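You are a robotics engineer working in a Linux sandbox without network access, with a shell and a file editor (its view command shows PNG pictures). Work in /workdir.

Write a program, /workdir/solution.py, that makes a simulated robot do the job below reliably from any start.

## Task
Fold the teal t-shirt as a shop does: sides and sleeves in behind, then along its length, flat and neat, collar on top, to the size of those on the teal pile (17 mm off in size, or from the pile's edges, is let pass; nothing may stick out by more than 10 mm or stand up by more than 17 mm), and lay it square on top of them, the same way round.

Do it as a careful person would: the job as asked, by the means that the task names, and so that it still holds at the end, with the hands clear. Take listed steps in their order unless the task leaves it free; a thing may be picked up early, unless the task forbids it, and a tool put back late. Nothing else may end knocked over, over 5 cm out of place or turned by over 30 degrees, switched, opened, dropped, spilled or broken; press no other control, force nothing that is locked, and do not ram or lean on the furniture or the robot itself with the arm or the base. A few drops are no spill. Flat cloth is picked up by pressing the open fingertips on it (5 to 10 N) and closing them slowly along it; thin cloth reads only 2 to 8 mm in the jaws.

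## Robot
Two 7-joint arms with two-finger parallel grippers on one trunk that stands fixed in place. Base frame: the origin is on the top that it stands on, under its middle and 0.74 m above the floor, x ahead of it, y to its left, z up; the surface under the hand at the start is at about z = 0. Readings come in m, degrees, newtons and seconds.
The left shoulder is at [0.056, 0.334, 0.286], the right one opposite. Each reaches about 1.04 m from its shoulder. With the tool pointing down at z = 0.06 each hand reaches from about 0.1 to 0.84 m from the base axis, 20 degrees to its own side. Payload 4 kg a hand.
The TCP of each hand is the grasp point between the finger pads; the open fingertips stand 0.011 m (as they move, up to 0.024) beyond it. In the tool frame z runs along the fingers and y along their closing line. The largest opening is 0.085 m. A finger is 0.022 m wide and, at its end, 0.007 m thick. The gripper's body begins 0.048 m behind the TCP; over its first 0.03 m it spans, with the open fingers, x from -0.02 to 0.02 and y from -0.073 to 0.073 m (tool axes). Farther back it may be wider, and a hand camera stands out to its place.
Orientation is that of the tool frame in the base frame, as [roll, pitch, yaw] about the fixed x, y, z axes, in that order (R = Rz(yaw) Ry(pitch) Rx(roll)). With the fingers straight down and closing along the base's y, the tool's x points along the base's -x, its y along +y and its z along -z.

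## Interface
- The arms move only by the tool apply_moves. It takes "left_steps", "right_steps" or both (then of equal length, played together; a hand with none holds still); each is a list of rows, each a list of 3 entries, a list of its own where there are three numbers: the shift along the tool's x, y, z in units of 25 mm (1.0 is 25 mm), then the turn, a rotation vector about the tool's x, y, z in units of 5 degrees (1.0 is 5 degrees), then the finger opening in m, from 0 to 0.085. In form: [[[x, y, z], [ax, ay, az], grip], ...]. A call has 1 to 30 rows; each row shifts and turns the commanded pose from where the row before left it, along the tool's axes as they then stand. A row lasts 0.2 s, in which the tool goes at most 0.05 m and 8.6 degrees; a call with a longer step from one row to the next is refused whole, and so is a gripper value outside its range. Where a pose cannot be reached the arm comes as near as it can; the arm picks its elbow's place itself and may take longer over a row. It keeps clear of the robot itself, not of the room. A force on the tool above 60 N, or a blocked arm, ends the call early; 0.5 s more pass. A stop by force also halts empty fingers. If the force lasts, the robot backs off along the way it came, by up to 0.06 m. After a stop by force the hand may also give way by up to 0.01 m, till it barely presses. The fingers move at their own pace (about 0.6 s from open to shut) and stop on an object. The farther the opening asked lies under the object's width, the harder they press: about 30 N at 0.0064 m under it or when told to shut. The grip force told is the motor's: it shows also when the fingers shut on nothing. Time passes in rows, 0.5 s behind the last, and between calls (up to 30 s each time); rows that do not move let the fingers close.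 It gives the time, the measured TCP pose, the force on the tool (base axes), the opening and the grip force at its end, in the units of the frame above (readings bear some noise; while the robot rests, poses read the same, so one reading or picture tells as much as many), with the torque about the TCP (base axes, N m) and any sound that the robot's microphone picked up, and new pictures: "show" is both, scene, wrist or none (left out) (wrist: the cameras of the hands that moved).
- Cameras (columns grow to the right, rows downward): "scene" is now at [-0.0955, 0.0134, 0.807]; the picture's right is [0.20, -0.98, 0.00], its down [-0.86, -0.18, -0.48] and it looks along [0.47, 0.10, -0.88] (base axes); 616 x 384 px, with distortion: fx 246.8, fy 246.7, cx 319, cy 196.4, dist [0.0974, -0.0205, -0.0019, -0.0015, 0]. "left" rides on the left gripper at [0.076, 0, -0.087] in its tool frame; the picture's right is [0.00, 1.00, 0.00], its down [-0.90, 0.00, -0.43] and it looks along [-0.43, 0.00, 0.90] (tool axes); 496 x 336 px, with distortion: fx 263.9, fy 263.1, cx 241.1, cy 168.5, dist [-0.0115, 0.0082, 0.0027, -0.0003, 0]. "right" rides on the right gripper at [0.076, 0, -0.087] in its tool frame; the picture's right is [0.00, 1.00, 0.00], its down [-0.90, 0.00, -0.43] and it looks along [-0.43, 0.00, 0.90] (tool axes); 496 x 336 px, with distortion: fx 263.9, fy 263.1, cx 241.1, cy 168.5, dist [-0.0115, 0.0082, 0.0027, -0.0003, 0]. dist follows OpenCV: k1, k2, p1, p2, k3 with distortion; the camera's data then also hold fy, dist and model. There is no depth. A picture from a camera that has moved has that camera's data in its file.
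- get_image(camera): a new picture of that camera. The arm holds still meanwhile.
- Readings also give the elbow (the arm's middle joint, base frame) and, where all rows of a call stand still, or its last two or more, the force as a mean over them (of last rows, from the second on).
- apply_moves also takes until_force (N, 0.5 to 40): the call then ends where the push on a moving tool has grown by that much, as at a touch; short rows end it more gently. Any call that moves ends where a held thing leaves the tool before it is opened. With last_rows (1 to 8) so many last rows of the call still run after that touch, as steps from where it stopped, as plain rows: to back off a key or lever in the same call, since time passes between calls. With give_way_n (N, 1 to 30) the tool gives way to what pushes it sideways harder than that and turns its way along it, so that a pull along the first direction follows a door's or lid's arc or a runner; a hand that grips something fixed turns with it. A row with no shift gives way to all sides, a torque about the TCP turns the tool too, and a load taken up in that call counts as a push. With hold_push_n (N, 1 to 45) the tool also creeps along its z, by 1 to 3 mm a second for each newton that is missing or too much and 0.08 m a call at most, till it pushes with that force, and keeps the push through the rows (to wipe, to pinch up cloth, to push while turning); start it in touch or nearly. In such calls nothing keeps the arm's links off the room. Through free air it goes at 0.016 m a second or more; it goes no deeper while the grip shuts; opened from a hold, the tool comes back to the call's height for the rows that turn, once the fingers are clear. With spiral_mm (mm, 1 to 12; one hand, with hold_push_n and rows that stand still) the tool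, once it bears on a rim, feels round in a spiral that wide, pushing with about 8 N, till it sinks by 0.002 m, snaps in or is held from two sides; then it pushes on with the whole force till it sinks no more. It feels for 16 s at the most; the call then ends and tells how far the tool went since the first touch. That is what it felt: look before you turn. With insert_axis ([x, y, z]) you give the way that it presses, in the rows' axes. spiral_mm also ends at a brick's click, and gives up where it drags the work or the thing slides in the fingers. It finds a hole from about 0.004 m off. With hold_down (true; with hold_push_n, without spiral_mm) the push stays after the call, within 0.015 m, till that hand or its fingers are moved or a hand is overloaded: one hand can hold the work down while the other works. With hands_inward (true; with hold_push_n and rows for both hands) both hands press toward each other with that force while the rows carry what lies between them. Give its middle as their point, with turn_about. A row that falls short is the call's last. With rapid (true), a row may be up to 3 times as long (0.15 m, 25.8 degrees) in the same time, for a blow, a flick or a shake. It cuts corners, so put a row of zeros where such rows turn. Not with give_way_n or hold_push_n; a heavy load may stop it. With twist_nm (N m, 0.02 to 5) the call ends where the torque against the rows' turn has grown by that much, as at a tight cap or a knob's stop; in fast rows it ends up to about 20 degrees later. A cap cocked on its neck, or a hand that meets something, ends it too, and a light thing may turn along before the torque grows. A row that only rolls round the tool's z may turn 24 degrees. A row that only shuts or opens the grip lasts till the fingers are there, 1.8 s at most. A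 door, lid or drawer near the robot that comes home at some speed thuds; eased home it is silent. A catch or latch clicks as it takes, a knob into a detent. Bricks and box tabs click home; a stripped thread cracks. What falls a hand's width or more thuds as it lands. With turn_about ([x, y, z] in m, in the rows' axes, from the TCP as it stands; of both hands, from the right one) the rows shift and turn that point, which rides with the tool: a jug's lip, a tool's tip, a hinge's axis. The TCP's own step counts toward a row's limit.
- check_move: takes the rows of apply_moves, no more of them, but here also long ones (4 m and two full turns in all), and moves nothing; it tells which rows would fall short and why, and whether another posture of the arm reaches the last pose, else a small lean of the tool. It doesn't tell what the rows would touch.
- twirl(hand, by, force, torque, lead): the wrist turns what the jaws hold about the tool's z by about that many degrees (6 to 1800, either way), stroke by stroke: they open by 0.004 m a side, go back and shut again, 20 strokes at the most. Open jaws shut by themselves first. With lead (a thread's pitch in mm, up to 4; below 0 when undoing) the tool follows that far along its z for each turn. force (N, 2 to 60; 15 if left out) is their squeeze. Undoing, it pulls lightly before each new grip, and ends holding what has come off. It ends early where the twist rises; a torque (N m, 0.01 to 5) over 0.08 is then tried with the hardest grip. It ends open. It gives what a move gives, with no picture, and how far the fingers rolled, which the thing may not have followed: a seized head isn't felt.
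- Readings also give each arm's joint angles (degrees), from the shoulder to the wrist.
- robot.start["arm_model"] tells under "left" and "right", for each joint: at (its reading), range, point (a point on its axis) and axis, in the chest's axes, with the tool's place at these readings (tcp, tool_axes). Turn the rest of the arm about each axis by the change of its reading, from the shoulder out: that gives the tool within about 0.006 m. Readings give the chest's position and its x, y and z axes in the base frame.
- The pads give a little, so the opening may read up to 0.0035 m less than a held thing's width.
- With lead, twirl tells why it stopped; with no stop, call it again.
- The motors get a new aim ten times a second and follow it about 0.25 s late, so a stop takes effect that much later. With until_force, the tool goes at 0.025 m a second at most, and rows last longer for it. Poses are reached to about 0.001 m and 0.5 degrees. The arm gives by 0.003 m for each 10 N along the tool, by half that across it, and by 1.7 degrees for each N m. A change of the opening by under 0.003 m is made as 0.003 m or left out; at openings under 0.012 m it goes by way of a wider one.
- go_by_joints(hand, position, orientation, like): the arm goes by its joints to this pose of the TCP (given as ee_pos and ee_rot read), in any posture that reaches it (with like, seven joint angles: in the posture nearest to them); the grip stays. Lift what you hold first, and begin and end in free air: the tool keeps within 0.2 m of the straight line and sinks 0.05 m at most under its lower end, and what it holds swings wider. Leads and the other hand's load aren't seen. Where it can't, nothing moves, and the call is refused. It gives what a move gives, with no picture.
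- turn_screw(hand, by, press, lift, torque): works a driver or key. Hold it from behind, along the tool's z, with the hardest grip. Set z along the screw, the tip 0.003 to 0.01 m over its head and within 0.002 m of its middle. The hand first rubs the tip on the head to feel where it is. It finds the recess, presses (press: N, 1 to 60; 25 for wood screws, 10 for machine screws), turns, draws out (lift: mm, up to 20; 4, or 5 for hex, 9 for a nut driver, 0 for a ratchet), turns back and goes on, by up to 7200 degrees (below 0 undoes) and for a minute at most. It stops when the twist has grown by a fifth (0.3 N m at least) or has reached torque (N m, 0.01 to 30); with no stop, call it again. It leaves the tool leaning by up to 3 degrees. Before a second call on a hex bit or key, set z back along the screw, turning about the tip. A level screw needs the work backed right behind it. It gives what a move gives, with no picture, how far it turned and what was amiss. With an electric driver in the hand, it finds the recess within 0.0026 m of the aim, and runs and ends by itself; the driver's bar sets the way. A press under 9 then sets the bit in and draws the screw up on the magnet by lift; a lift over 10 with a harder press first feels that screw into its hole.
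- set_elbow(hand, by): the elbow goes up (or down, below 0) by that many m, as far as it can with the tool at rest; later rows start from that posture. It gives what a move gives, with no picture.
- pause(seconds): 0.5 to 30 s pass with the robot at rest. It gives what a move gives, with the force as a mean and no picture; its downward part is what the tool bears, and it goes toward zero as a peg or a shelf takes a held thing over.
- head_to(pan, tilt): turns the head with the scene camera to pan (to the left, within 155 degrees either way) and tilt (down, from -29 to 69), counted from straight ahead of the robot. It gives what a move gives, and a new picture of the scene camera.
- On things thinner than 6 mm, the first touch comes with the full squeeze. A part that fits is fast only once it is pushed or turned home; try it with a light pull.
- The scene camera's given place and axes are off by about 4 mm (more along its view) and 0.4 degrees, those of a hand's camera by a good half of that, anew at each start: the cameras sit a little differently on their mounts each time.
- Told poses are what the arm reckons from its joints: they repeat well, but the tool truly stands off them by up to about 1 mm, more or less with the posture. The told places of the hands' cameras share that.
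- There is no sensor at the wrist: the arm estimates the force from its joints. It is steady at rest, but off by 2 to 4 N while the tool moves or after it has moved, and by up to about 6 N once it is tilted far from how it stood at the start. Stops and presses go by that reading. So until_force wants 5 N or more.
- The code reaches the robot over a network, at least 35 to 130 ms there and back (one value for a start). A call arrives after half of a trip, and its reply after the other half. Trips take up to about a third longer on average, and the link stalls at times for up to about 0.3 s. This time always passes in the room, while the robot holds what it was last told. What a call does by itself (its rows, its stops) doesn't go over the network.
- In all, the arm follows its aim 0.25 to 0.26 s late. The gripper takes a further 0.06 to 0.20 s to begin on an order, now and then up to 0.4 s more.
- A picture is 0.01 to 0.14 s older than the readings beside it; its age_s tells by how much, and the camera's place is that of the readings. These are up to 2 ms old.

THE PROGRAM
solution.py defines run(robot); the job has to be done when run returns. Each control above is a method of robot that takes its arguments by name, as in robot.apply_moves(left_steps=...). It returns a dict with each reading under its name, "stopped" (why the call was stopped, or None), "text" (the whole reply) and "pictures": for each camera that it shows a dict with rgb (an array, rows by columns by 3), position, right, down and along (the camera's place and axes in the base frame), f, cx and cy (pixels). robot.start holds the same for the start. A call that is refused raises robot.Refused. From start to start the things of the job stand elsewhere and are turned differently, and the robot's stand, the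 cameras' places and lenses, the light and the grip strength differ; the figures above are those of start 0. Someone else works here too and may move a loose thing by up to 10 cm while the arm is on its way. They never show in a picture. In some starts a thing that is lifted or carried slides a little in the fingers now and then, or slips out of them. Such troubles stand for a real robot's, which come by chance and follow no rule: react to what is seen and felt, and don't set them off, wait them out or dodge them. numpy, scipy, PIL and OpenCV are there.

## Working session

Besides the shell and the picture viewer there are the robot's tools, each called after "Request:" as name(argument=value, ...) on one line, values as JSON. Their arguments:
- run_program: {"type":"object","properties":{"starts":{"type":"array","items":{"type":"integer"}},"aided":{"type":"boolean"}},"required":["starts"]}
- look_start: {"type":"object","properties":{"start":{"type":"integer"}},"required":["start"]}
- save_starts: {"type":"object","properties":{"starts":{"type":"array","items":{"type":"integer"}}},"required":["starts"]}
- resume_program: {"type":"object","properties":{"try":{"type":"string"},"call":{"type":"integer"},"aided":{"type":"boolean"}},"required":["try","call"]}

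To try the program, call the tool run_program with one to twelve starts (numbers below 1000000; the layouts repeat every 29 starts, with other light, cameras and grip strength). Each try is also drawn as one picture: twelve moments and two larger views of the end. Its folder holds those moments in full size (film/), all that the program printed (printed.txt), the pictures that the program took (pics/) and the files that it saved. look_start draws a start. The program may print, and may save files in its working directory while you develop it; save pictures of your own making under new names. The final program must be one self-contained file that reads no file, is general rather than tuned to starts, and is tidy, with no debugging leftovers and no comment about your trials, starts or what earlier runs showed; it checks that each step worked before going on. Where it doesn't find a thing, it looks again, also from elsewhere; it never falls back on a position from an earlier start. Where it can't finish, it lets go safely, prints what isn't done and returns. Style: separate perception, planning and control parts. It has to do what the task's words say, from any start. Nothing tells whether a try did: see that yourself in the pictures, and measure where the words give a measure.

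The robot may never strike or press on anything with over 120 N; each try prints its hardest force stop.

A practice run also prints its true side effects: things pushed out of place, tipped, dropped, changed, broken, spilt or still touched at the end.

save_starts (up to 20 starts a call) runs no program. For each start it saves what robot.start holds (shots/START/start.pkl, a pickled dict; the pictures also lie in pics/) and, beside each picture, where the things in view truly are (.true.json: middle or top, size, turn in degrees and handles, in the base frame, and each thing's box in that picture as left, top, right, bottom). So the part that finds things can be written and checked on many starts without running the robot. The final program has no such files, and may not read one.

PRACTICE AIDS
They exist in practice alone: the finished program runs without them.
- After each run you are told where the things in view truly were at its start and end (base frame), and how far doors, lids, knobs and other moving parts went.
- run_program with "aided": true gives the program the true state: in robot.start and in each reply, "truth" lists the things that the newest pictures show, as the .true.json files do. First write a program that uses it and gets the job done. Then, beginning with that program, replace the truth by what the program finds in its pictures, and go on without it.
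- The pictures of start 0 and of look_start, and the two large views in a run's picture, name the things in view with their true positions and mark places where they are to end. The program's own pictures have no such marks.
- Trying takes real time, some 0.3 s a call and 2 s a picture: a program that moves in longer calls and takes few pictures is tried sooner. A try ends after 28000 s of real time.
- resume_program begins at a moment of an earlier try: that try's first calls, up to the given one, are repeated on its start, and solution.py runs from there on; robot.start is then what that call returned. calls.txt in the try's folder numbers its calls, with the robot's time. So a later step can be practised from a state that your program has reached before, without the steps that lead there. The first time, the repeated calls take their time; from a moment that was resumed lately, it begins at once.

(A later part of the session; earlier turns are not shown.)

View /workdir/viz/a.png

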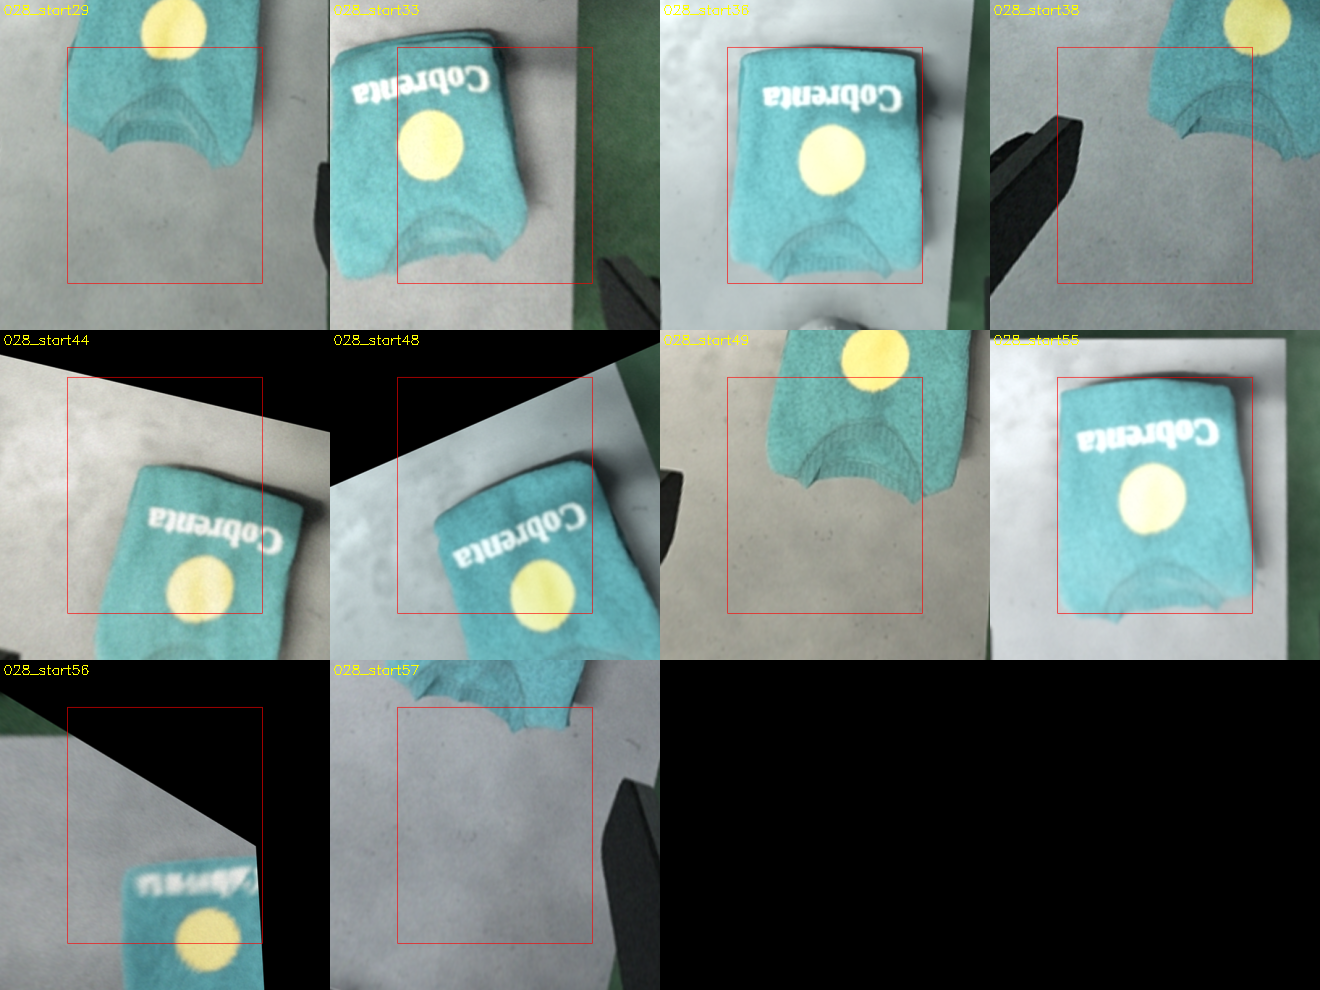

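```bash
cd /workdir && ls && ls dev && cat build.sh && cat src/a_head.py src/b_perception.py
```

```text
build.sh
dev
pics
runs
shots
solution.py
src
src_v1
start0
viz
common.py
geo.py
hm.py
hms.py
hooks.py
last.py
lg.sh
lib0.py
mont.py
reach.py
res.py
stacks.py
stages.py
tp.py
tp2.py
v17.py
x.py
#!/bin/bash
# build.sh [extra.py] : dev build ; build.sh final : tidy build
cd /workdir
cat src/a_head.py src/b_perception.py src/c_planning.py src/d_control.py src/e_job.py > solution.py
if [ "$1" != final ]; then cat dev/hooks.py >> solution.py; [ -n "$1" ] && cat "$1" >> solution.py; fi
python3 -c "import ast;ast.parse(open('/workdir/solution.py').read())" && wc -l solution.py
"""Fold the teal t-shirt as a shop does and lay it on the teal pile.

The shirt stays face up throughout. Each fold is draped: both hands pinch the
fold line, lift it till the part beyond hangs free, and lay it back so that
this part ends up underneath. The lengthwise fold is draped straight onto the
pile.
"""
from collections import namedtuple

import cv2
import numpy as np
from scipy import ndimage
from scipy.spatial.transform import Rotation

HANDS = ("left", "right")
SIDE_OF = {"left": 1, "right": -1}
HAND_ON = {1: "left", -1: "right"}
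TOLERANCE = 0.017                         # m that the size or an edge may be off
UP = np.array([0.0, 0.0, 1.0])


class Failure(Exception):
    """A step did not work; the text says what is wrong."""


class Setback(Failure):
    """A step did not work, but can be tried again."""


def unit(vector):
    return vector / np.linalg.norm(vector)


def turn(axis, degrees):
    return Rotation.from_rotvec(np.radians(degrees) * unit(axis)).as_matrix()


class Frame:
    """Level axes on a shirt: s runs from the collar to the hem, t to the left."""

    def __init__(self, origin, heading):
        self.origin = np.array([origin[0], origin[1], 0.0])
        self.heading = heading
        self.along, self.across = turn(UP, heading).T[:2]

    def point(self, s, t, z=0.0):
        return self.origin + s * self.along + t * self.across + z * UP

    def coordinates(self, points):
        offset = np.asarray(points)[..., :2] - self.origin[:2]
        return offset @ self.along[:2], offset @ self.across[:2]


# --------------------------------------------------------------------------
# Perception
# --------------------------------------------------------------------------

CELL = 0.001                              # m per cell of a top view
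VIEW_X, VIEW_Y = (-0.05, 0.95), (-0.75, 0.75)
TEAL_LEVEL = 0.22
FOLDED_AREA = (0.012, 0.062)              # m^2 that a folded shirt covers

Patch = namedtuple("Patch", "outline hidden area centre disc lettering")


def project(picture, points):
    """Pixel columns and rows of base-frame points; far outside where unseen."""
    offset = points - np.asarray(picture["position"], np.float32)
    depth = offset @ np.asarray(picture["along"], np.float32)
    safe = np.maximum(depth, 0.01)
    x = offset @ np.asarray(picture["right"], np.float32) / safe
    y = offset @ np.asarray(picture["down"], np.float32) / safe
    k1, k2, p1, p2, k3 = (float(k) for k in picture.get("dist", [0] * 5))
    r2 = np.minimum(x * x + y * y, 4.0)
    gain = 1 + r2 * (k1 + r2 * (k2 + r2 * k3))
    column = picture["f"] * (x * gain + 2 * p1 * x * y + p2 * (r2 + 2 * x * x))
    row = picture.get("fy", picture["f"]) * (
        y * gain + p1 * (r2 + 2 * y * y) + 2 * p2 * x * y)
    unseen = (depth <= 0.01) | (r2 > 3.2)
    return (np.where(unseen, -1e4, column + picture["cx"]).astype(np.float32),
            np.where(unseen, -1e4, row + picture["cy"]).astype(np.float32))


def cells_to_base(cells):
    return np.asarray(cells, float) * CELL + (VIEW_X[0], VIEW_Y[0])


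def round_kernel(diameter):
    size = int(diameter / CELL) | 1
    return cv2.getStructuringElement(cv2.MORPH_ELLIPSE, (size, size))


def finger_mask(picture):
    """Pixels of a hand camera that its own open fingers may cover."""
    rows, columns = np.indices(picture["rgb"].shape[:2])
    x = (columns - picture["cx"]) / picture["f"]
    y = (rows - picture["cy"]) / picture["f"]
    return (np.abs(x) > 0.30) & (y > 0.10)


class TopView:
    """A picture redrawn on the level plane at a given height, sorted by colour."""

    def __init__(self, picture, height, on_hand=True):
        x, y = np.meshgrid(np.arange(*VIEW_X, CELL, dtype=np.float32),
                           np.arange(*VIEW_Y, CELL, dtype=np.float32), indexing="ij")
        columns, rows = project(picture, np.dstack([x, y, np.full_like(x, height)]))
        rgb = cv2.GaussianBlur(np.asarray(picture["rgb"], np.float32), (0, 0), 0.6)
        clear = np.ones(rgb.shape[:2], np.uint8)
        if on_hand:
            clear[finger_mask(picture)] = 0
        self.seen = cv2.remap(clear, columns, rows, cv2.INTER_NEAREST) > 0
        self.rgb = cv2.remap(rgb, columns, rows, cv2.INTER_LINEAR)
        red, green, blue = np.moveaxis(self.rgb, 2, 0)
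        self.tint = (np.minimum(green, blue) - red) / (np.maximum(green, blue) + 10)
        self.teal = self.tint > TEAL_LEVEL

    def patches(self):
        """Teal things, largest first; things that merely touch are kept apart."""
        printed = ndimage.binary_fill_holes(self.teal).astype(np.uint8)
        cloth = cv2.morphologyEx(printed, cv2.MORPH_OPEN, round_kernel(0.005))
        cores, count = ndimage.label(cv2.erode(cloth, round_kernel(0.06)))
        if count == 0:
            return []
        distance, nearest = ndimage.distance_transform_edt(cores == 0, return_indices=True)
        owner = cores[tuple(nearest)] * (cloth > 0) * (distance < 0.08 / CELL)
        found = [self._describe(owner == label) for label in range(1, count + 1)]
        return sorted(found, key=lambda patch: -patch.area)

    def contradiction(self, earlier, about):
        """Area near a point that shows cloth where there was none, or none where it was."""
        band = round_kernel(0.028)
        cloth_allowed = cv2.dilate((earlier.teal | ~earlier.seen).astype(np.uint8), band) > 0
        cloth_due = cv2.erode(earlier.teal.astype(np.uint8), band) > 0
        green = self.rgb[..., 1]
        bare = ~self.teal & (green > 0.5 * np.median(green[self.seen]))
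        wrong = self.seen & ((self.teal & ~cloth_allowed) | (bare & cloth_due))
        wrong = cv2.morphologyEx(wrong.astype(np.uint8), cv2.MORPH_OPEN, round_kernel(0.005))
        distances = np.linalg.norm(cells_to_base(np.argwhere(wrong)) - about[:2], axis=1)
        return (distances < 0.16).sum() * CELL ** 2

    def _describe(self, mask):
        mask = ndimage.binary_fill_holes(
            cv2.morphologyEx(mask.astype(np.uint8), cv2.MORPH_CLOSE, round_kernel(0.03)))
        contours, _ = cv2.findContours(mask.astype(np.uint8), cv2.RETR_EXTERNAL,
                                       cv2.CHAIN_APPROX_NONE)
        rim = max(contours, key=len)[:, 0, ::-1]
        well_seen = cv2.erode(self.seen.astype(np.uint8), round_kernel(0.007)) > 0
        in_sight = well_seen[tuple(rim.T)]
        disc = self._disc(mask)
        return Patch(outline=cells_to_base(rim[in_sight]),
                     hidden=cells_to_base(rim[~in_sight]),
                     area=mask.sum() * CELL ** 2,
                     centre=self._middle(mask),
                     disc=self._middle(disc),
                     lettering=self._middle(self._lettering(mask, disc)))

    def _disc(self, mask):
        """The disc printed on the chest: the widest island of another colour."""
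        islands = cv2.morphologyEx((mask & ~self.teal).astype(np.uint8), cv2.MORPH_OPEN,
                                   round_kernel(0.04))
        labels, count = ndimage.label(islands)
        if count == 0:
            return None
        return labels == 1 + np.argmax(np.bincount(labels.ravel())[1:])

    def _lettering(self, mask, disc):
        """The white word that is printed next to the disc, on its hem side."""
        if disc is None:
            return None
        from_disc = cv2.distanceTransform((~disc).astype(np.uint8), cv2.DIST_L2, 3) * CELL
        inner = cv2.erode(mask.astype(np.uint8), round_kernel(0.012)) > 0
        white = (inner & (from_disc > 0.009) & (from_disc < 0.075)
                 & (self.tint < 0.55 * np.median(self.tint[mask & self.teal])))
        return white if white.sum() * CELL ** 2 > 0.0002 else None

    @staticmethod
    def _middle(mask):
        return None if mask is None else cells_to_base(np.argwhere(mask).mean(axis=0))


def pick_patch(patches, folded, near=None):
    """The folded or the spread shirt among the patches, nearest to a place; or None."""
    low, high = FOLDED_AREA if folded else (FOLDED_AREA[1] * 0.9, np.inf)
    fitting = [patch for patch in patches if low < patch.area < high]
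    if near is not None:
        fitting.sort(key=lambda patch: np.linalg.norm(patch.centre - near[:2]))
    return fitting[0] if fitting else None


def fit_line(x, y, tolerance=0.003):
    """Slope and offset of the straight line that most of the points follow."""
    if len(x) < 20 or np.ptp(x) < 0.03:
        raise Failure("an edge of the shirt is out of sight")
    best = None
    for slope in np.arange(-0.3, 0.3, 0.01):
        offsets = np.sort(y - slope * x)
        support = np.searchsorted(offsets, offsets + 2 * tolerance) - np.arange(len(x))
        if best is None or support.max() > best[0]:
            best = support.max(), slope, offsets[support.argmax()] + tolerance
    near = np.abs(y - best[1] * x - best[2]) <= tolerance * 1.5
    return np.polyfit(x[near], y[near], 1)


class Shape:
    """Outline of a shirt, flat or folded, in axes through its printed disc."""

    def __init__(self, patch):
        if patch.disc is None or patch.lettering is None:
            raise Failure("the print on the shirt's front is not in sight")
        self.patch = patch
        way = patch.lettering - patch.disc
        self._set_frame(np.degrees(np.arctan2(way[1], way[0])))
        for _ in range(2):
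            self._set_frame(self.frame.heading + self._heading_error())
        if (np.abs(self.frame.coordinates(patch.hidden)[1]) < 0.085).any():
            raise Failure("an end of the shirt is out of sight")

    def _set_frame(self, heading):
        self.frame = Frame(self.patch.disc, heading)
        self.s, self.t = self.frame.coordinates(self.patch.outline)
        middle = np.abs(self.t) < 0.07
        if not (middle & (self.s < 0)).any() or not (middle & (self.s > 0)).any():
            raise Failure("an end of the shirt is out of sight")
        self.collar = np.percentile(self.s[middle & (self.s < 0)], 2)
        self.end = np.median(self.s[(np.abs(self.t) < 0.06) & (self.s > 0)])
        self.length = self.end - self.collar

    def _heading_error(self):
        start = self.collar + (0.22 if self.length > 0.35 else 0.04)
        slopes = [self.side_line(side, start, self.end - 0.025)[0] for side in (1, -1)]
        return np.degrees(np.arctan(np.mean(slopes)))

    def side_line(self, side, start, stop):
        """The left (+1) or right (-1) edge between two values of s, as t(s)."""
        chosen = (side * self.t > 0.03) & (self.s > start) & (self.s < stop)
        return fit_line(self.s[chosen], self.t[chosen])

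    def half_width(self, side, s, span=0.02):
        """How far the cloth reaches to one side about a value of s; nan if unseen."""
        chosen = (side * self.t > 0.03) & (np.abs(self.s - s) < span)
        return np.percentile(side * self.t[chosen], 75) if chosen.sum() > 8 else np.nan

    def width(self, s, span=0.02):
        return self.half_width(1, s, span) + self.half_width(-1, s, span)

    def middle(self):
        """Axes through the middle of the outline."""
        s = (self.collar + self.end) / 2
        left, right = (self.half_width(side, s, self.length / 3) for side in (1, -1))
        t = np.nan_to_num((left - right) / 2)
        return Frame(self.frame.point(s, t), self.frame.heading)
```

```bash
cd /workdir && cat src/c_planning.py
```

```text
# --------------------------------------------------------------------------
# Planning
# --------------------------------------------------------------------------

OPEN, SHUT = 0.085, 0.0
FINGER_WIDTH = 0.022
CAMERA_MOUNT = np.array([0.076, 0.0, -0.087])
FINGERS_DOWN = np.diag([-1.0, 1.0, -1.0])
SHORTEST_STRETCH, LONGEST_STRETCH = 0.375, 0.955      # shares of the arm's length

PINCH_OPENING = 0.06                      # wide enough to gather every layer
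HOVER = 0.10

SIDE_AT_SHOULDER, SIDE_AT_HEM = 0.05, 0.02    # pinches, m from the shirt's ends
SIDE_GATHER = 0.028                       # the pinch moves inward: the body stays put
SIDE_DRAG = 0.008                         # pulls the front taut at the end
SPREAD, SHOULDER_SPREAD = 0.012, 0.008    # the folded sides open this far in the air
# (inward, up) for the pinch: the sleeve hangs free, and a finished fold stays down.
FIRST_SWING = [(0.095, 0.095), (0.19, 0.19), (0.16, 0.16)]
SECOND_SWING = [(0.0675, 0.0925), (0.135, 0.185), (0.155, 0.16)]

MIDDLE_INSET = 0.052                      # pinches, m from the strip's edges
MIDDLE_ALLOWANCE = 0.003                  # cloth taken up by the bend of the fold
HANDS_APART = 45                          # degrees between two hands side by side
LAY_SHORT = 0.035                         # the gathered ridge unrolls this far

PAT_PITCH, PAT_INSET = 0.028, 0.013

Pose = namedtuple("Pose", "position rotation opening")
Pile = namedtuple("Pile", "frame length width top")
Drape = namedtuple("Drape", "hover touch drift carry lay release")


def fingertip_length(opening):
    """How far the fingertips stand beyond the TCP; they swing forward as they shut."""
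    return np.sqrt(0.057 ** 2 - (opening / 2 - 0.0053) ** 2) - 0.0328


def pointing_down(yaw):
    """Fingers down; at yaw 180 they close along y and the camera is on the far side."""
    return turn(UP, yaw) @ FINGERS_DOWN


def fingertips_at(point, rotation, opening):
    """The pose with the fingertips over a point and their lowest corner level with it."""
    corner = FINGER_WIDTH / 2 * abs(rotation[2, 0])
    return Pose(point - fingertip_length(opening) * rotation[:, 2] + corner * UP,
                rotation, opening)


def raised(pose, by):
    return pose._replace(position=pose.position + by * UP)


def rest_pose(hand, yaw=180.0):
    return Pose(np.array([0.42, SIDE_OF[hand] * 0.33, 0.26]), pointing_down(yaw), OPEN)


class Reach:
    """What an arm can reach, judged by the distance from its shoulder to its wrist."""

    def __init__(self, start, hand):
        model = start["arm_model"][hand]
        joints = np.asarray(model["point"], float)
        self.shoulder = (np.asarray(start["chest position"])
                         + joints[1] @ np.asarray(start["chest axes"]))
        self.hand_length = np.linalg.norm(np.asarray(model["tcp"]) - joints[5])
        self.arm_length = (np.linalg.norm(joints[3] - joints[1])
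                           + np.linalg.norm(joints[5] - joints[3]))

    def stretch(self, pose):
        wrist = pose.position - self.hand_length * pose.rotation[:, 2]
        return np.linalg.norm(wrist - self.shoulder) / self.arm_length

    def leaned(self, point, rotation, opening, axis=None):
        """The fingertips at a point, the hand leaned just enough to keep it in reach."""
        toward = np.cross(-rotation[:, 2], self.shoulder - point)
        axis = toward if axis is None else axis * np.sign(axis @ toward)
        if self.stretch(fingertips_at(point, rotation, opening)) < SHORTEST_STRETCH:
            axis = -axis
        for degrees in range(0, 52, 2):
            pose = fingertips_at(point, turn(axis, degrees) @ rotation, opening)
            if SHORTEST_STRETCH <= self.stretch(pose) <= LONGEST_STRETCH:
                break
        return pose


def look_pose(reach, frame, far_edge, height):
    """The hand camera over a thing, with the thing's far edge near the picture's top."""
    for tilt in range(0, 32, 2):
        rotation = pointing_down(frame.heading + 180) @ turn(np.array([0, 1.0, 0]), tilt)
        camera = frame.point(far_edge - height * np.tan(np.radians(tilt)), 0, height)
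        pose = Pose(camera - rotation @ CAMERA_MOUNT, rotation, OPEN)
        if reach.stretch(pose) <= 0.87:
            break
    return pose


def side_fold_line(shape, side, width, second):
    """Where one side is to be folded, as (s, half width) at the shoulder and at the hem."""
    line = []
    for s, spread in ((shape.collar + SIDE_AT_SHOULDER, SPREAD + SHOULDER_SPREAD),
                      (shape.end - SIDE_AT_HEM, SPREAD)):
        half = (width - spread) / 2
        if second:
            other = np.polyval(shape.side_line(-side, shape.collar + 0.04, shape.end - 0.01), s)
            half += np.clip(half - abs(other), -0.016, 0.016)
        line.append((s, half))
    return line


def plan_side_fold(reach, point, frame, side, second):
    """One hand's part in draping a side of the shirt underneath."""
    outward = side * frame.across
    grip = reach.leaned(point, pointing_down(frame.heading + 180), PINCH_OPENING,
                        axis=frame.across).rotation

    def at(out, up, opening=SHUT):
        return reach.leaned(point + (out - SIDE_GATHER) * outward + up * UP, grip, opening)

    swing = SECOND_SWING if second else FIRST_SWING
    inward, up = swing[-1]
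    return Drape(hover=[at(SIDE_GATHER, HOVER, OPEN)],
                 touch=[at(SIDE_GATHER, HOVER / 2, PINCH_OPENING),
                        fingertips_at(point + 0.004 * UP, grip, PINCH_OPENING)],
                 drift=-SIDE_GATHER * outward,
                 carry=[at(-a, b) for a, b in swing[:-1]],
                 lay=[at(-inward, up), at(-inward / 2, up / 2 + 0.006), at(0, 0.012),
                      at(SIDE_DRAG, 0.012)],
                 release=[at(SIDE_DRAG, 0.012, 0.025), at(0.05, 0.018, 0.025),
                          at(0.05, 0.18, 0.025)])


def side_by_side(frame, side, lean, pitch=0.0):
    """Fingers that close along the shirt, the wrist leaned out to its own side."""
    return (turn(frame.across, pitch) @ turn(frame.along, -side * lean)
            @ pointing_down(frame.heading + 90))


def share_leans(reaches, shape, pile):
    """The arm far from the pile leans as much as it can; this helps it reach over there."""
    point = shape.frame.point(shape.collar + pile.length, 0.035, 0.02)
    for lean in range(HANDS_APART, 0, -3):
        pose = fingertips_at(point, side_by_side(shape.frame, 1, lean), SHUT)
        if reaches["left"].stretch(pose) >= SHORTEST_STRETCH:
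            break
    return {"left": lean, "right": HANDS_APART - lean}


def plan_length_fold(reach, shape, pile, side, lean):
    """One hand's part in lifting the strip by its middle and draping it onto the pile."""
    fold = shape.collar + pile.length + MIDDLE_ALLOWANCE
    left, right = (shape.half_width(k, fold, 0.03) for k in (1, -1))
    offset = side * ((left + right) / 2 - MIDDLE_INSET)
    point = shape.frame.point(fold, (left - right) / 2 + offset)
    hang = max(shape.end - fold, fold - shape.collar)
    run = hang - 0.015

    def on_table(up, opening=SHUT):
        return fingertips_at(point + up * UP, side_by_side(shape.frame, side, lean), opening)

    def on_pile(back, up, pitch, opening=SHUT):
        place = pile.frame.point(pile.length / 2 - LAY_SHORT - back, offset, pile.top + up)
        return reach.leaned(place, side_by_side(pile.frame, side, lean, pitch), opening)

    return Drape(hover=[on_table(HOVER, OPEN)],
                 touch=[on_table(HOVER / 2, PINCH_OPENING), on_table(0.004, PINCH_OPENING)],
                 drift=np.zeros(3),
                 carry=[on_table(hang + 0.04), on_pile(run, hang + 0.01, 0)],
                 lay=[on_pile(run, run - 0.005, 0), on_pile(run / 2 + 0.012, run / 2 + 0.008, 10),
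                      on_pile(0.025, 0.02, 20), on_pile(0, 0.02, 20)],
                 release=[on_pile(0, 0.02, 20, 0.03), on_pile(-0.03, 0.04, 20, 0.03),
                          on_pile(-0.03, 0.16, 0, 0.03)])


def plan_patting(reach, stack, pile):
    """Poses on the folded edges and the chest, left and right in turn so the pulls cancel."""
    sides = [(s, side * (stack.half_width(side, s, 0.012) - PAT_INSET))
             for s in np.arange(stack.collar + 0.06, stack.end - 0.02, PAT_PITCH)
             for side in (1, -1)]
    middle = stack.frame.coordinates(stack.middle().origin)[1]
    end = [(stack.end - PAT_INSET, middle + side * t)
           for t in (0.06, 0.036, 0.012) for side in (1, -1)]
    chest = [(s, middle + t) for s in (0.02, -0.01, -0.04) for t in (0.045, 0.01)]
    points = [stack.frame.point(s, t) for s, t in sides + end + chest if np.isfinite(t)]
    limits = np.array([pile.length, pile.width]) / 2 - 0.012
    on_pile = np.clip(np.transpose(pile.frame.coordinates(points)), -limits, limits)
    upright = pointing_down(pile.frame.heading + 180)
    return [reach.leaned(pile.frame.point(s, t, pile.top), upright, SHUT) for s, t in on_pile]


def stack_faults(stack, pile):
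    """What is wrong with the shirt on the pile, in words."""
    s, t = pile.frame.coordinates(stack.patch.outline)
    edges = np.array([[-s.min(), s.max()], [-t.min(), t.max()]])
    errors = edges - np.array([[pile.length], [pile.width]]) / 2
    faults = []
    if np.abs(errors.sum(axis=1)).max() > TOLERANCE:
        faults.append("the shirt measures {:.0f} x {:.0f} mm".format(*1000 * edges.sum(axis=1)))
    if np.abs(errors).max() > TOLERANCE:
        faults.append(f"an edge lies {1000 * np.abs(errors).max():.0f} mm off the pile's")
    return faults
```

```bash
cd /workdir && cat src/d_control.py src/e_job.py
```

```text
# --------------------------------------------------------------------------
# Control
# --------------------------------------------------------------------------

ROWS_PER_CALL = 30
HELD_GAP = 0.0012                         # m between the jaws with cloth in them
ELBOW_OUT = [-45, 35, -80, 95, 35, 80, -40]


class Slipped(Setback):
    """The cloth left a hand."""


def rows_between(start, poses):
    """Rows for apply_moves: each one a step in the axes of the pose before it."""
    rows = []
    for before, pose in zip([start] + poses, poses):
        shift = before.rotation.T @ (pose.position - before.position)
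        twist = Rotation.from_matrix(before.rotation.T @ pose.rotation).as_rotvec(degrees=True)
        rows.append([(shift / 0.025).tolist(), (twist / 5).tolist(), float(pose.opening)])
    return rows


def subdivide(starts, ways, step, degrees=8.0):
    """Cut the hands' ways into rows, so that they pass their waypoints together."""
    paths = {hand: [] for hand in ways}
    here = dict(starts)
    for waypoints in zip(*ways.values()):
        goals = dict(zip(ways, waypoints))
        twists = {hand: Rotation.from_matrix(here[hand].rotation.T @ goal.rotation).as_rotvec()
                  for hand, goal in goals.items()}
        count = int(np.ceil(max(
            max(np.linalg.norm(goal.position - here[hand].position) / step,
                np.degrees(np.linalg.norm(twists[hand])) / degrees, 1e-3)
            for hand, goal in goals.items())))
        for hand, goal in goals.items():
            start = here[hand]
            paths[hand] += [
                Pose(start.position + share * (goal.position - start.position),
                     start.rotation @ Rotation.from_rotvec(share * twists[hand]).as_matrix(),
                     goal.opening)
                for share in np.arange(1, count + 1) / count]
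        here = goals
    return paths


class Arms:
    """Moves the two hands and checks that they went where they were told."""

    def __init__(self, robot):
        self.robot = robot
        self.reading = robot.start
        self.opening = dict.fromkeys(HANDS, OPEN)
        self.reach = {hand: Reach(robot.start, hand) for hand in HANDS}

    def pose(self, hand):
        rotation = Rotation.from_euler("xyz", self.reading[hand + "_ee_rot"], degrees=True)
        return Pose(np.array(self.reading[hand + "_ee_pos"], float), rotation.as_matrix(),
                    self.opening[hand])

    def holds(self, hand):
        return self.reading[hand + "_finger_gap"] > HELD_GAP

    def fingertip_height(self, hand):
        pose = self.pose(hand)
        return pose.position[2] + fingertip_length(pose.opening) * pose.rotation[2, 2]

    def picture(self, camera):
        return self.robot.get_image(camera=camera)["pictures"][camera]

    def follow(self, ways, step=0.04, carrying=False):
        """Take the hands through their waypoints; ways maps a hand to a list of poses."""
        starts = {hand: self.pose(hand) for hand in ways}
        paths = subdivide(starts, ways, step)
        rows = {hand: rows_between(starts[hand], path) for hand, path in paths.items()}
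        total = len(next(iter(rows.values())))
        for first in range(0, total, ROWS_PER_CALL):
            last = min(first + ROWS_PER_CALL, total)
            self.reading = self.robot.apply_moves(
                **{hand + "_steps": rows[hand][first:last] for hand in rows})
            for hand, path in paths.items():
                self.opening[hand] = path[last - 1].opening
            if carrying and not all(self.holds(hand) for hand in ways):
                raise Slipped("the cloth slipped out of the fingers")
            if self.reading["stopped"]:
                raise Failure(f"a move was stopped: {self.reading['stopped']}")
            for hand, path in paths.items():
                if np.linalg.norm(self.pose(hand).position - path[last - 1].position) > 0.02:
                    raise Failure(f"the {hand} hand could not reach its place")

    def pinch(self, drifts, push):
        """Press the open fingertips on the cloth and close them slowly along it.

        Each hand moves by its drift meanwhile, and draws back as its fingers grow longer.
        """
        steps = {}
        for hand, drift in drifts.items():
            opening = self.opening[hand]
            gaps = np.array([opening] * 4 + [*np.arange(opening - 0.005, 0.011, -0.005)]
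                            + [SHUT] * 3)
            shifts = np.outer(-np.diff(gaps) / opening, self.pose(hand).rotation.T @ drift)
            shifts[:, 2] += 2.5e-5 - np.diff(fingertip_length(gaps))
            steps[hand + "_steps"] = [[(shift / 0.025).tolist(), [0.0] * 3, float(gap)]
                                      for shift, gap in zip(shifts, gaps[1:])]
            self.opening[hand] = SHUT
        self.reading = self.robot.apply_moves(hold_push_n=push, **steps)
        return all(self.holds(hand) for hand in drifts)

    def press(self, hand, depth, force):
        """Lower a hand slowly, by depth at the most; tells whether it met that force."""
        pose = self.pose(hand)
        count = int(np.ceil(depth / 0.005))
        way = [raised(pose, -depth * (k + 1) / count) for k in range(count)]
        self.reading = self.robot.apply_moves(until_force=force,
                                              **{hand + "_steps": rows_between(pose, way)})
        return bool(self.reading["stopped"])

    def swing_to(self, hand, pose, like=ELBOW_OUT):
        """Go to a pose in free air by the joints, with the elbow out to the side."""
        angles = Rotation.from_matrix(pose.rotation).as_euler("xyz", degrees=True)
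        self.reading = self.robot.go_by_joints(
            hand=hand, position=pose.position.tolist(), orientation=angles.tolist(), like=like)


# --------------------------------------------------------------------------
# The job
# --------------------------------------------------------------------------

ATTEMPTS = 4
HEAD_TURNS = [(0, 60), (-35, 55), (35, 55), (0, 40)]      # pan, tilt
CLOTH_HEIGHT = 0.004
PILE_HEIGHT_GUESS = 0.035
ROUNDED_EDGES = 0.006                     # m of a folded shirt's size that the outline misses
PINCH_PUSH, PAT_PUSH, TOUCH_PUSH = 8.0, 10.0, 6.0
MOVED_AREA = 0.0012                       # m^2 of changed picture that mean a move


class Job:
    def __init__(self, robot):
        self.robot = robot
        self.arms = Arms(robot)
        self.shirt = None
        self.shirt_view = None
        self.pile = None

    # Looking

    def survey(self, folded, picture=None):
        """Rough place of the pile or the shirt; the head turns till it sees it."""
        for pan, tilt in [(None, None)] * (picture is not None) + HEAD_TURNS:
            if pan is not None:
                picture = self.robot.head_to(pan=pan, tilt=tilt)["pictures"]["scene"]
            patch = pick_patch(TopView(picture, 0.01, on_hand=False).patches(), folded)
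            if patch is not None:
                return Frame(patch.centre, 0.0)
        raise Failure(f"the teal {'pile' if folded else 'shirt'} is nowhere in sight")

    def observe(self, hand, frame, folded, level):
        """The view and the shape of the pile or the shirt, expected about a frame's origin."""
        far_edge = 0.13 if folded else 0.235
        for attempt in range(ATTEMPTS):
            height = 0.42 + 0.03 * attempt
            self.arms.follow({hand: [look_pose(self.arms.reach[hand], frame, far_edge, height)]})
            view = TopView(self.arms.picture(hand), level)
            patch = pick_patch(view.patches(), folded, near=frame.origin)
            try:
                if patch is None:
                    raise Failure("the cloth is not where it was")
                if folded and len(patch.hidden):
                    raise Failure("a part of the pile is out of sight")
                return view, Shape(patch)
            except Failure as failure:
                reason = failure
            if patch is None or attempt == 1:
                self.rest(hand)
                frame = self.survey(folded)
            else:
                frame = Frame(patch.centre, frame.heading)
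        raise reason

    def look_at_shirt(self, hand, frame=None):
        self.shirt_view, self.shirt = self.observe(hand, frame or self.shirt.middle(), False,
                                                   CLOTH_HEIGHT)
        self.rest(hand)

    def look_at_pile(self, frame, top):
        _, shape = self.observe("right", frame, True, top - 0.011)
        width = shape.width((shape.collar + shape.end) / 2, shape.length / 3)
        self.pile = Pile(shape.middle(), shape.length + ROUNDED_EDGES, width + ROUNDED_EDGES, top)

    def look_at_stack(self):
        return self.observe("right", self.pile.frame, True, self.pile.top + 0.012)[1]

    def measure_pile(self, frame):
        """The pile's height by touch, and its place and size by sight."""
        self.look_at_pile(frame, PILE_HEIGHT_GUESS)
        for _ in range(ATTEMPTS):
            frame = self.pile.frame
            above = self.arms.reach["right"].leaned(frame.point(0, 0, 0.14),
                                                    pointing_down(frame.heading + 180), SHUT)
            self.arms.follow({"right": [above]})
            touched = self.arms.press("right", 0.13, TOUCH_PUSH)
            top = self.arms.fingertip_height("right") + 0.001
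            self.arms.follow({"right": [above]})
            self.look_at_pile(frame, top if touched else PILE_HEIGHT_GUESS)
            if touched and np.linalg.norm(self.pile.frame.origin - frame.origin) < 0.03:
                return self.rest("right")
        raise Failure("the pile's top could not be felt")

    def check_unmoved(self):
        """From just above the cloth: does it still lie as it was seen?"""
        for hand in HANDS:
            view = TopView(self.arms.picture(hand), CLOTH_HEIGHT)
            if view.contradiction(self.shirt_view, self.arms.pose(hand).position) > MOVED_AREA:
                raise Setback("the shirt has been moved")

    # Handling

    def rest(self, *hands):
        for hand in hands:
            self.arms.follow({hand: [rest_pose(hand)]})

    def lift(self, plans):
        self.arms.follow(stage(plans, "hover"))
        self.check_unmoved()
        self.arms.follow(stage(plans, "touch"))
        if not self.arms.pinch(stage(plans, "drift"), PINCH_PUSH):
            raise Setback("the fingers did not catch the cloth")
        self.arms.follow(stage(plans, "carry"), step=0.03, carrying=True)

    def lay(self, plans):
        self.arms.follow(stage(plans, "lay"), step=0.022, carrying=True)
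        self.arms.follow(stage(plans, "release"), step=0.022)

    def fold_side(self, side, second):
        at_shoulder, at_hem = HAND_ON[-side], HAND_ON[side]
        frame = self.shirt.frame
        line = side_fold_line(self.shirt, side, self.pile.width, second)
        plans = {hand: plan_side_fold(self.arms.reach[hand], frame.point(s, side * half),
                                      frame, side, second)
                 for hand, (s, half) in zip((at_shoulder, at_hem), line)}
        self.arms.follow({at_hem: plans[at_hem].hover})
        self.lift(plans)
        self.lay(plans)
        self.rest(at_shoulder, at_hem)
        self.look_at_shirt(at_shoulder)

    def fold_onto_pile(self):
        self.look_at_pile(self.pile.frame, self.pile.top)
        self.rest("right")
        leans = share_leans(self.arms.reach, self.shirt, self.pile)
        plans = {hand: plan_length_fold(self.arms.reach[hand], self.shirt, self.pile,
                                        SIDE_OF[hand], leans[hand]) for hand in HANDS}
        self.lift(plans)
        self.lay(plans)
        self.arms.follow({"left": [rest_pose("left", 90)]})

    def pat_down(self):
        """Flatten the folds with light presses of the shut fingertips."""
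        back_up = []
        for pose in plan_patting(self.arms.reach["right"], self.look_at_stack(), self.pile):
            self.arms.follow({"right": back_up + [raised(pose, 0.055), raised(pose, 0.024)]})
            self.arms.press("right", 0.025, PAT_PUSH)
            back_up = [raised(pose, 0.055)]
        self.arms.follow({"right": [raised(back_up[0], HOVER)]})

    def do(self):
        first_picture = self.robot.start["pictures"]["scene"]
        for hand in HANDS:
            self.arms.swing_to(hand, rest_pose(hand))
        self.measure_pile(self.survey(True, first_picture))
        self.look_at_shirt("left", self.survey(False, first_picture))
        self.fold_side(1, second=False)
        self.fold_side(-1, second=True)
        self.fold_onto_pile()
        self.pat_down()
        faults = stack_faults(self.look_at_stack(), self.pile)
        if faults:
            raise Failure("; ".join(faults))


def stage(plans, name):
    return {hand: getattr(plan, name) for hand, plan in plans.items()}


def run(robot):
    try:
        Job(robot).do()
    except (Failure, robot.Refused) as failure:
        print("Not done:", failure)
```

```bash
cd /workdir && cat dev/hooks.py dev/x.py dev/stages.py dev/stacks.py dev/lg.sh dev/common.py
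```

```text
# ======== DEV HOOKS ========
import time as _time, traceback as _tb, pickle as _pk
_T0=_time.time()
_LOG=open('log.txt','w')
def L(*a):
    print(*a,file=_LOG,flush=True)
def P(*a):
    print(*a); L(*a)
def _wrap_robot(robot):
    class W:
        n=0
        def __getattr__(s,k):
            v=getattr(robot,k)
            if k in('apply_moves','go_by_joints','set_elbow','pause','check_move','get_image','head_to'):
                def f(**kw):
                    r=v(**kw); W.n+=1
                    caller=[x.name for x in _tb.extract_stack()[:-1] if 'solution' in x.filename and x.name not in('run','do','f','g','_run','<lambda>')]
                    if 'left_ee_pos' in r:
                        L(f"#{W.n} [{_time.time()-_T0:.0f}] t={r['t']:.1f} {k} {'/'.join(caller)} stop={r['stopped']}")
                        for h in HANDS:
                            if h+'_steps' in kw or kw.get('hand')==h:
                                L(f"     {h[0]} p={r[h+'_ee_pos']} F={r[h+'_ft_force']} gap={r[h+'_finger_gap']} j={[round(x) for x in r[h+'_joint angles']]}")
                    else: L(f"#{W.n} {k} {'/'.join(caller)} {r['text'][:300] if k=='check_move' else ''}")
                    for t in r.get('truth') or []:
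                        if isinstance(t,dict) and t.get('name')=='teal t-shirt' and r.get('pictures'): _STATE['truth']=t; L('     TRUE',t)
                    if k!='check_move':
                        ex=[l for l in r['text'].split('\n') if l.strip() and not l.startswith(('left_','right_','chest','head','t:','truth','left joints','right joints'))]
                        if ex and k!='get_image': L('     TEXT',[e[:200] for e in ex])
                    return r
                return f
            return v
    return W()
def _desc(sh):
    ss=[sh.collar+x for x in(0.04,0.1,0.16,0.22,0.3,0.37,0.43) if sh.collar+x<sh.end]
    return 'disc %s hd %.1f col %.0f len %.0f L %s R %s'%((sh.frame.origin[:2]*1000).round().astype(int).tolist(),sh.frame.heading,sh.collar*1000,sh.length*1000,*[' '.join('%.0f'%(1000*sh.half_width(k,s,0.012)) for s in ss) for k in(1,-1)])
def _after(cls,name,fn):
    o=getattr(cls,name)
    def g(self,*a,**k):
        r=o(self,*a,**k); fn(self,r); return r
    setattr(cls,name,g)
_STATE={}
def _pile(j,r):
    p=j.pile; _STATE['pile']=(p.frame.origin,p.frame.heading,p.length,p.width,p.top); _pk.dump(_STATE,open('state.pkl','wb'))
    L('PILE',p.frame.origin.round(4),'%.1f %.3f x %.3f top %.3f'%(p.frame.heading,p.length,p.width,p.top))
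def _stack(j,sh):
    s,t=j.pile.frame.coordinates(sh.patch.outline); d=j.pile.frame.coordinates(sh.frame.origin)
    P('STACK s %.0f..%.0f t %.0f..%.0f disc %.0f %.0f dh %.1f | %s'%(s.min()*1e3,s.max()*1e3,t.min()*1e3,t.max()*1e3,d[0]*1e3,d[1]*1e3,sh.frame.heading-j.pile.frame.heading,_desc(sh)))
    t=_STATE.get('truth')
    if t:
        s_,t_=j.pile.frame.coordinates(t['own_corners']); P('  top %.0f corners'%(t['top_z']*1e3),[(int(a*1e3),int(b*1e3)) for a,b in zip(s_,t_)])
_after(Job,'look_at_pile',_pile)
_after(Job,'look_at_shirt',lambda j,r:L('SHIRT',_desc(j.shirt),'top',_STATE.get('truth',{}).get('top_z'),'corners',[int(x*1e3) for x in j.shirt.frame.coordinates(_STATE['truth']['own_corners'])[1]] if 'truth' in _STATE else ''))
_after(TopView,'contradiction',lambda v,r:L('NOTE contra %.1f'%(r*1e4)))
_after(Job,'look_at_stack',_stack)
_run=run
_KEYS={0: (0.4481, 0.3076, 0.4404, -0.1338), 1: (0.4979, 0.2996, 0.4298, -0.165), 2: (0.4329, 0.1535, 0.5039, -0.2014), 3: (0.4218, 0.1819, 0.494, -0.2263), 4: (0.4191, 0.1896, 0.4506, -0.0908), 5: (0.4883, 0.2402, 0.4968, -0.2214), 6: (0.4119, 0.2054, 0.5039, -0.2038), 7: (0.476, 0.4081, 0.3743, -0.0387), 8: (0.445, 0.3117, 0.4494, -0.0961), 9: (0.4491, 0.0984, 0.4181, -0.3474), 10: (0.5171, 0.1673, 0.4733, -0.2667), 11: (0.4511, 0.0874, 0.4437, -0.3141), 12: (0.4129, 0.2004, 0.4966, -0.2202), 13: (0.4052, 0.2169, 0.4803, -0.255), 14: (0.4631, 0.2846, 0.4282, -0.1658), 15: (0.4142, 0.3519, 0.3667, -0.084), 16: (0.4337, 0.1519, 0.4609, -0.2886), 17: (0.4328, 0.1548, 0.4215, -0.1835), 18: (0.4933, 0.228, 0.4328, -0.1549), 19: (0.4353, 0.1472, 0.509, -0.1927), 20: (0.4122, 0.2043, 0.4931, -0.2289), 21: (0.4222, 0.1824, 0.4964, -0.2214), 22: (0.4371, 0.1429, 0.4314, -0.1597), 23: (0.4569, 0.2942, 0.4383, -0.1387), 24: (0.4202, 0.1868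, 0.4092, -0.2092), 25: (0.4169, 0.1942, 0.4109, -0.2064), 26: (0.4149, 0.1986, 0.4333, -0.1545), 27: (0.4512, 0.358, 0.4494, -0.0979), 28: (0.4518, 0.0846, 0.4577, -0.2933)}
def run(robot):
    d=robot.start; k=np.array([d['left_ee_pos'][0],d['left_ee_pos'][1],d['right_ee_pos'][0],d['right_ee_pos'][1]])
    lay=min(_KEYS,key=lambda i:np.linalg.norm(k-_KEYS[i])); _STATE['layout']=lay
    L('layout',lay,np.linalg.norm(k-_KEYS[lay]))
    if '_VARY' in globals():
        o=_VARY(lay); globals().update(o); P('VARY',o)
    try: _run(_wrap_robot(robot))
    except Exception: P(_tb.format_exc()[-900:])
def _hook_apex():
    o=Job.lay
    def g(j,plans):
        if j.arms.pose('right').position[2]>0.26:
            for c in('scene','left','right'): j.arms.picture(c)
        o(j,plans)
    Job.lay=g
_hook_apex()
import sys; sys.path.insert(0,'/workdir/dev')
from common import *
import glob,re,ast
def truth_pile(run):
    st=pickle.load(open(run+'/state.pkl','rb')); l=st['layout']
    th=json.load(open(f'/workdir/shots/{l}/pics/000_scene.true.json'))['things']
    return max([x for x in th if x['name'].startswith('folded')],key=lambda x:x['centre'][2]),[x for x in th if x['name']=='teal t-shirt'][0]
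if __name__=='__main__':
  rows=[]
  for run in sorted(glob.glob(f'/workdir/runs/{sys.argv[1]}_*'),key=lambda r:int(r.split('start')[-1])):
    if len(sys.argv)>2 and run.split('start')[-1] not in sys.argv[2:]: continue
    pl,sh=truth_pile(run)
    fs=[f for f in sorted(glob.glob(run+'/pics/*.png')) if not os.path.basename(f).startswith('000') and 'scene' not in f]
    r=[]
    for f in fs[3:]:
        p=loadpic(f); c=sh['centre']
        if p['position'][1]<pl['centre'][1]+0.12: im=cv2.resize(pileview(p,pl['centre'],pl['yaw'],0.058),(330,330),interpolation=cv2.INTER_AREA)
        else: im=topview(p,c[0]-0.25,c[0]+0.28,c[1]-0.17,c[1]+0.17,res=0.53/330,grid=False)[:330]
        r.append(im)
    r=np.hstack(r) if r else np.zeros((330,10,3),np.uint8); r=r.copy(); cv2.putText(r,run.split('/')[-1],(3,14),0,0.5,(255,255,0),1); rows.append(r)
  if len(rows)>3:
    W=max(r.shape[1] for r in rows); rows=[np.pad(r,((0,0),(0,W-r.shape[1]),(0,0))) for r in rows]
    if len(rows)%2: rows.append(rows[0]*0)
    rows=[np.hstack(rows[i:i+2]) for i in range(0,len(rows),2)]
  W=max(r.shape[1] for r in rows)
  save('/workdir/viz/a.png',np.vstack([np.pad(r,((0,0),(0,W-r.shape[1]),(0,0))) for r in rows]))
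import sys; sys.path.insert(0,'/workdir/dev')
from stages import *
ims=[]
for run in sorted(glob.glob(f'/workdir/runs/{sys.argv[1]}_*'),key=lambda r:int(r.split('start')[-1])):
    try: pl,sh=truth_pile(run)
    except Exception: continue
    f=[f for f in sorted(glob.glob(run+'/pics/*_right.png'))][-1]
    im=cv2.resize(pileview(loadpic(f),pl['centre'],pl['yaw'],0.058),(330,330),interpolation=cv2.INTER_AREA)
    tx=open(run+'/printed.txt').read(); m=re.search(r'VARY (.*)',tx)
    cv2.putText(im,run.split('/')[-1]+' '+(' '.join(str(v) for v in ast.literal_eval(m.group(1)).values()) if m else ''),(3,14),0,0.45,(255,255,0),1); ims.append(im)
n=4 if len(ims)>6 else 3
while len(ims)%n: ims.append(ims[0]*0)
save('/workdir/viz/a.png',np.vstack([np.hstack(ims[i:i+n]) for i in range(0,len(ims),n)]))
#!/bin/bash
# lg.sh RUNNO : short log
for d in $(ls -d /workdir/runs/$1_* | sort -t t -k3 -n); do echo "== $(basename $d)"; grep -hE "^(SHIRT|PILE|STACK|VARY|NOTE|  top|Not done|Trace)|stop=[^N]" $d/log.txt | cut -c1-${2:-170}; done
import pickle, json, numpy as np, cv2, os
def loadpic(path):
    p=json.load(open(path[:-4]+'.json'))
    p={k:(np.array(v) if isinstance(v,list) else v) for k,v in p.items()}
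    p['rgb']=cv2.imread(path)[...,::-1].copy()
    return p
def project(p,P):
    P=np.asarray(P,float)-p['position']
    z=P@p['along']; x=P@p['right']/z; y=P@p['down']/z
    k1,k2,p1,p2,k3=p['dist']; r2=x*x+y*y
    g=1+r2*(k1+r2*(k2+r2*k3))
    u=p['f']*(x*g+2*p1*x*y+p2*(r2+2*x*x))+p['cx']; v=p['fy']*(y*g+p1*(r2+2*y*y)+2*p2*x*y)+p['cy']
    bad=(z<=0.01)|(r2>3.2)
    return np.stack([np.where(bad,-1e4,u),np.where(bad,-1e4,v)],-1)
def topview(p,x0=0.0,x1=0.8,y0=-0.65,y1=0.45,res=0.001,z=0.002,grid=True):
    xs=np.arange(x1,x0,-res); ys=np.arange(y1,y0,-res)
    X,Y=np.meshgrid(xs,ys,indexing='ij')
    uv=project(p,np.stack([X,Y,np.full_like(X,z)],-1)).astype(np.float32)
    im=cv2.remap(p['rgb'],uv[...,0],uv[...,1],cv2.INTER_CUBIC)
    if grid:
        for x in np.arange(np.ceil(x0*10)/10,x1,0.1):
            r=int(round((x1-x)/res)); cv2.putText(im,f'{x:.1f}',(2,r),0,0.4,(255,0,0),1)
            for y in np.arange(np.ceil(y0*10)/10,y1,0.1):
                c=int(round((y1-y)/res)); cv2.drawMarker(im,(c,r),(255,0,0),cv2.MARKER_CROSS,7,1)
        for y in np.arange(np.ceil(y0*10)/10,y1,0.1):
            c=int(round((y1-y)/res)); cv2.putText(im,f'{y:.1f}',(c-10,12),0,0.4,(255,0,0),1)
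    return im
def save(path,rgb): cv2.imwrite(path,rgb[...,::-1])
def pileview(p,C,yaw,z,res=0.0006,half=0.16,size=(0.229,0.189)):
    a=np.radians(yaw-90); u=np.array([np.cos(a),np.sin(a),0]); v=np.array([-u[1],u[0],0])
    s=np.arange(half,-half,-res); U,V=np.meshgrid(s,s,indexing='ij')
    P=np.array([C[0],C[1],z])+U[...,None]*u+V[...,None]*v
    uv=project(p,P).astype(np.float32)
    im=cv2.remap(p['rgb'],uv[...,0],uv[...,1],cv2.INTER_CUBIC)
    f=lambda x:int(round((half-x)/res))
    cv2.rectangle(im,(f(size[1]/2),f(size[0]/2)),(f(-size[1]/2),f(-size[0]/2)),(255,0,0),1)
    return im
```

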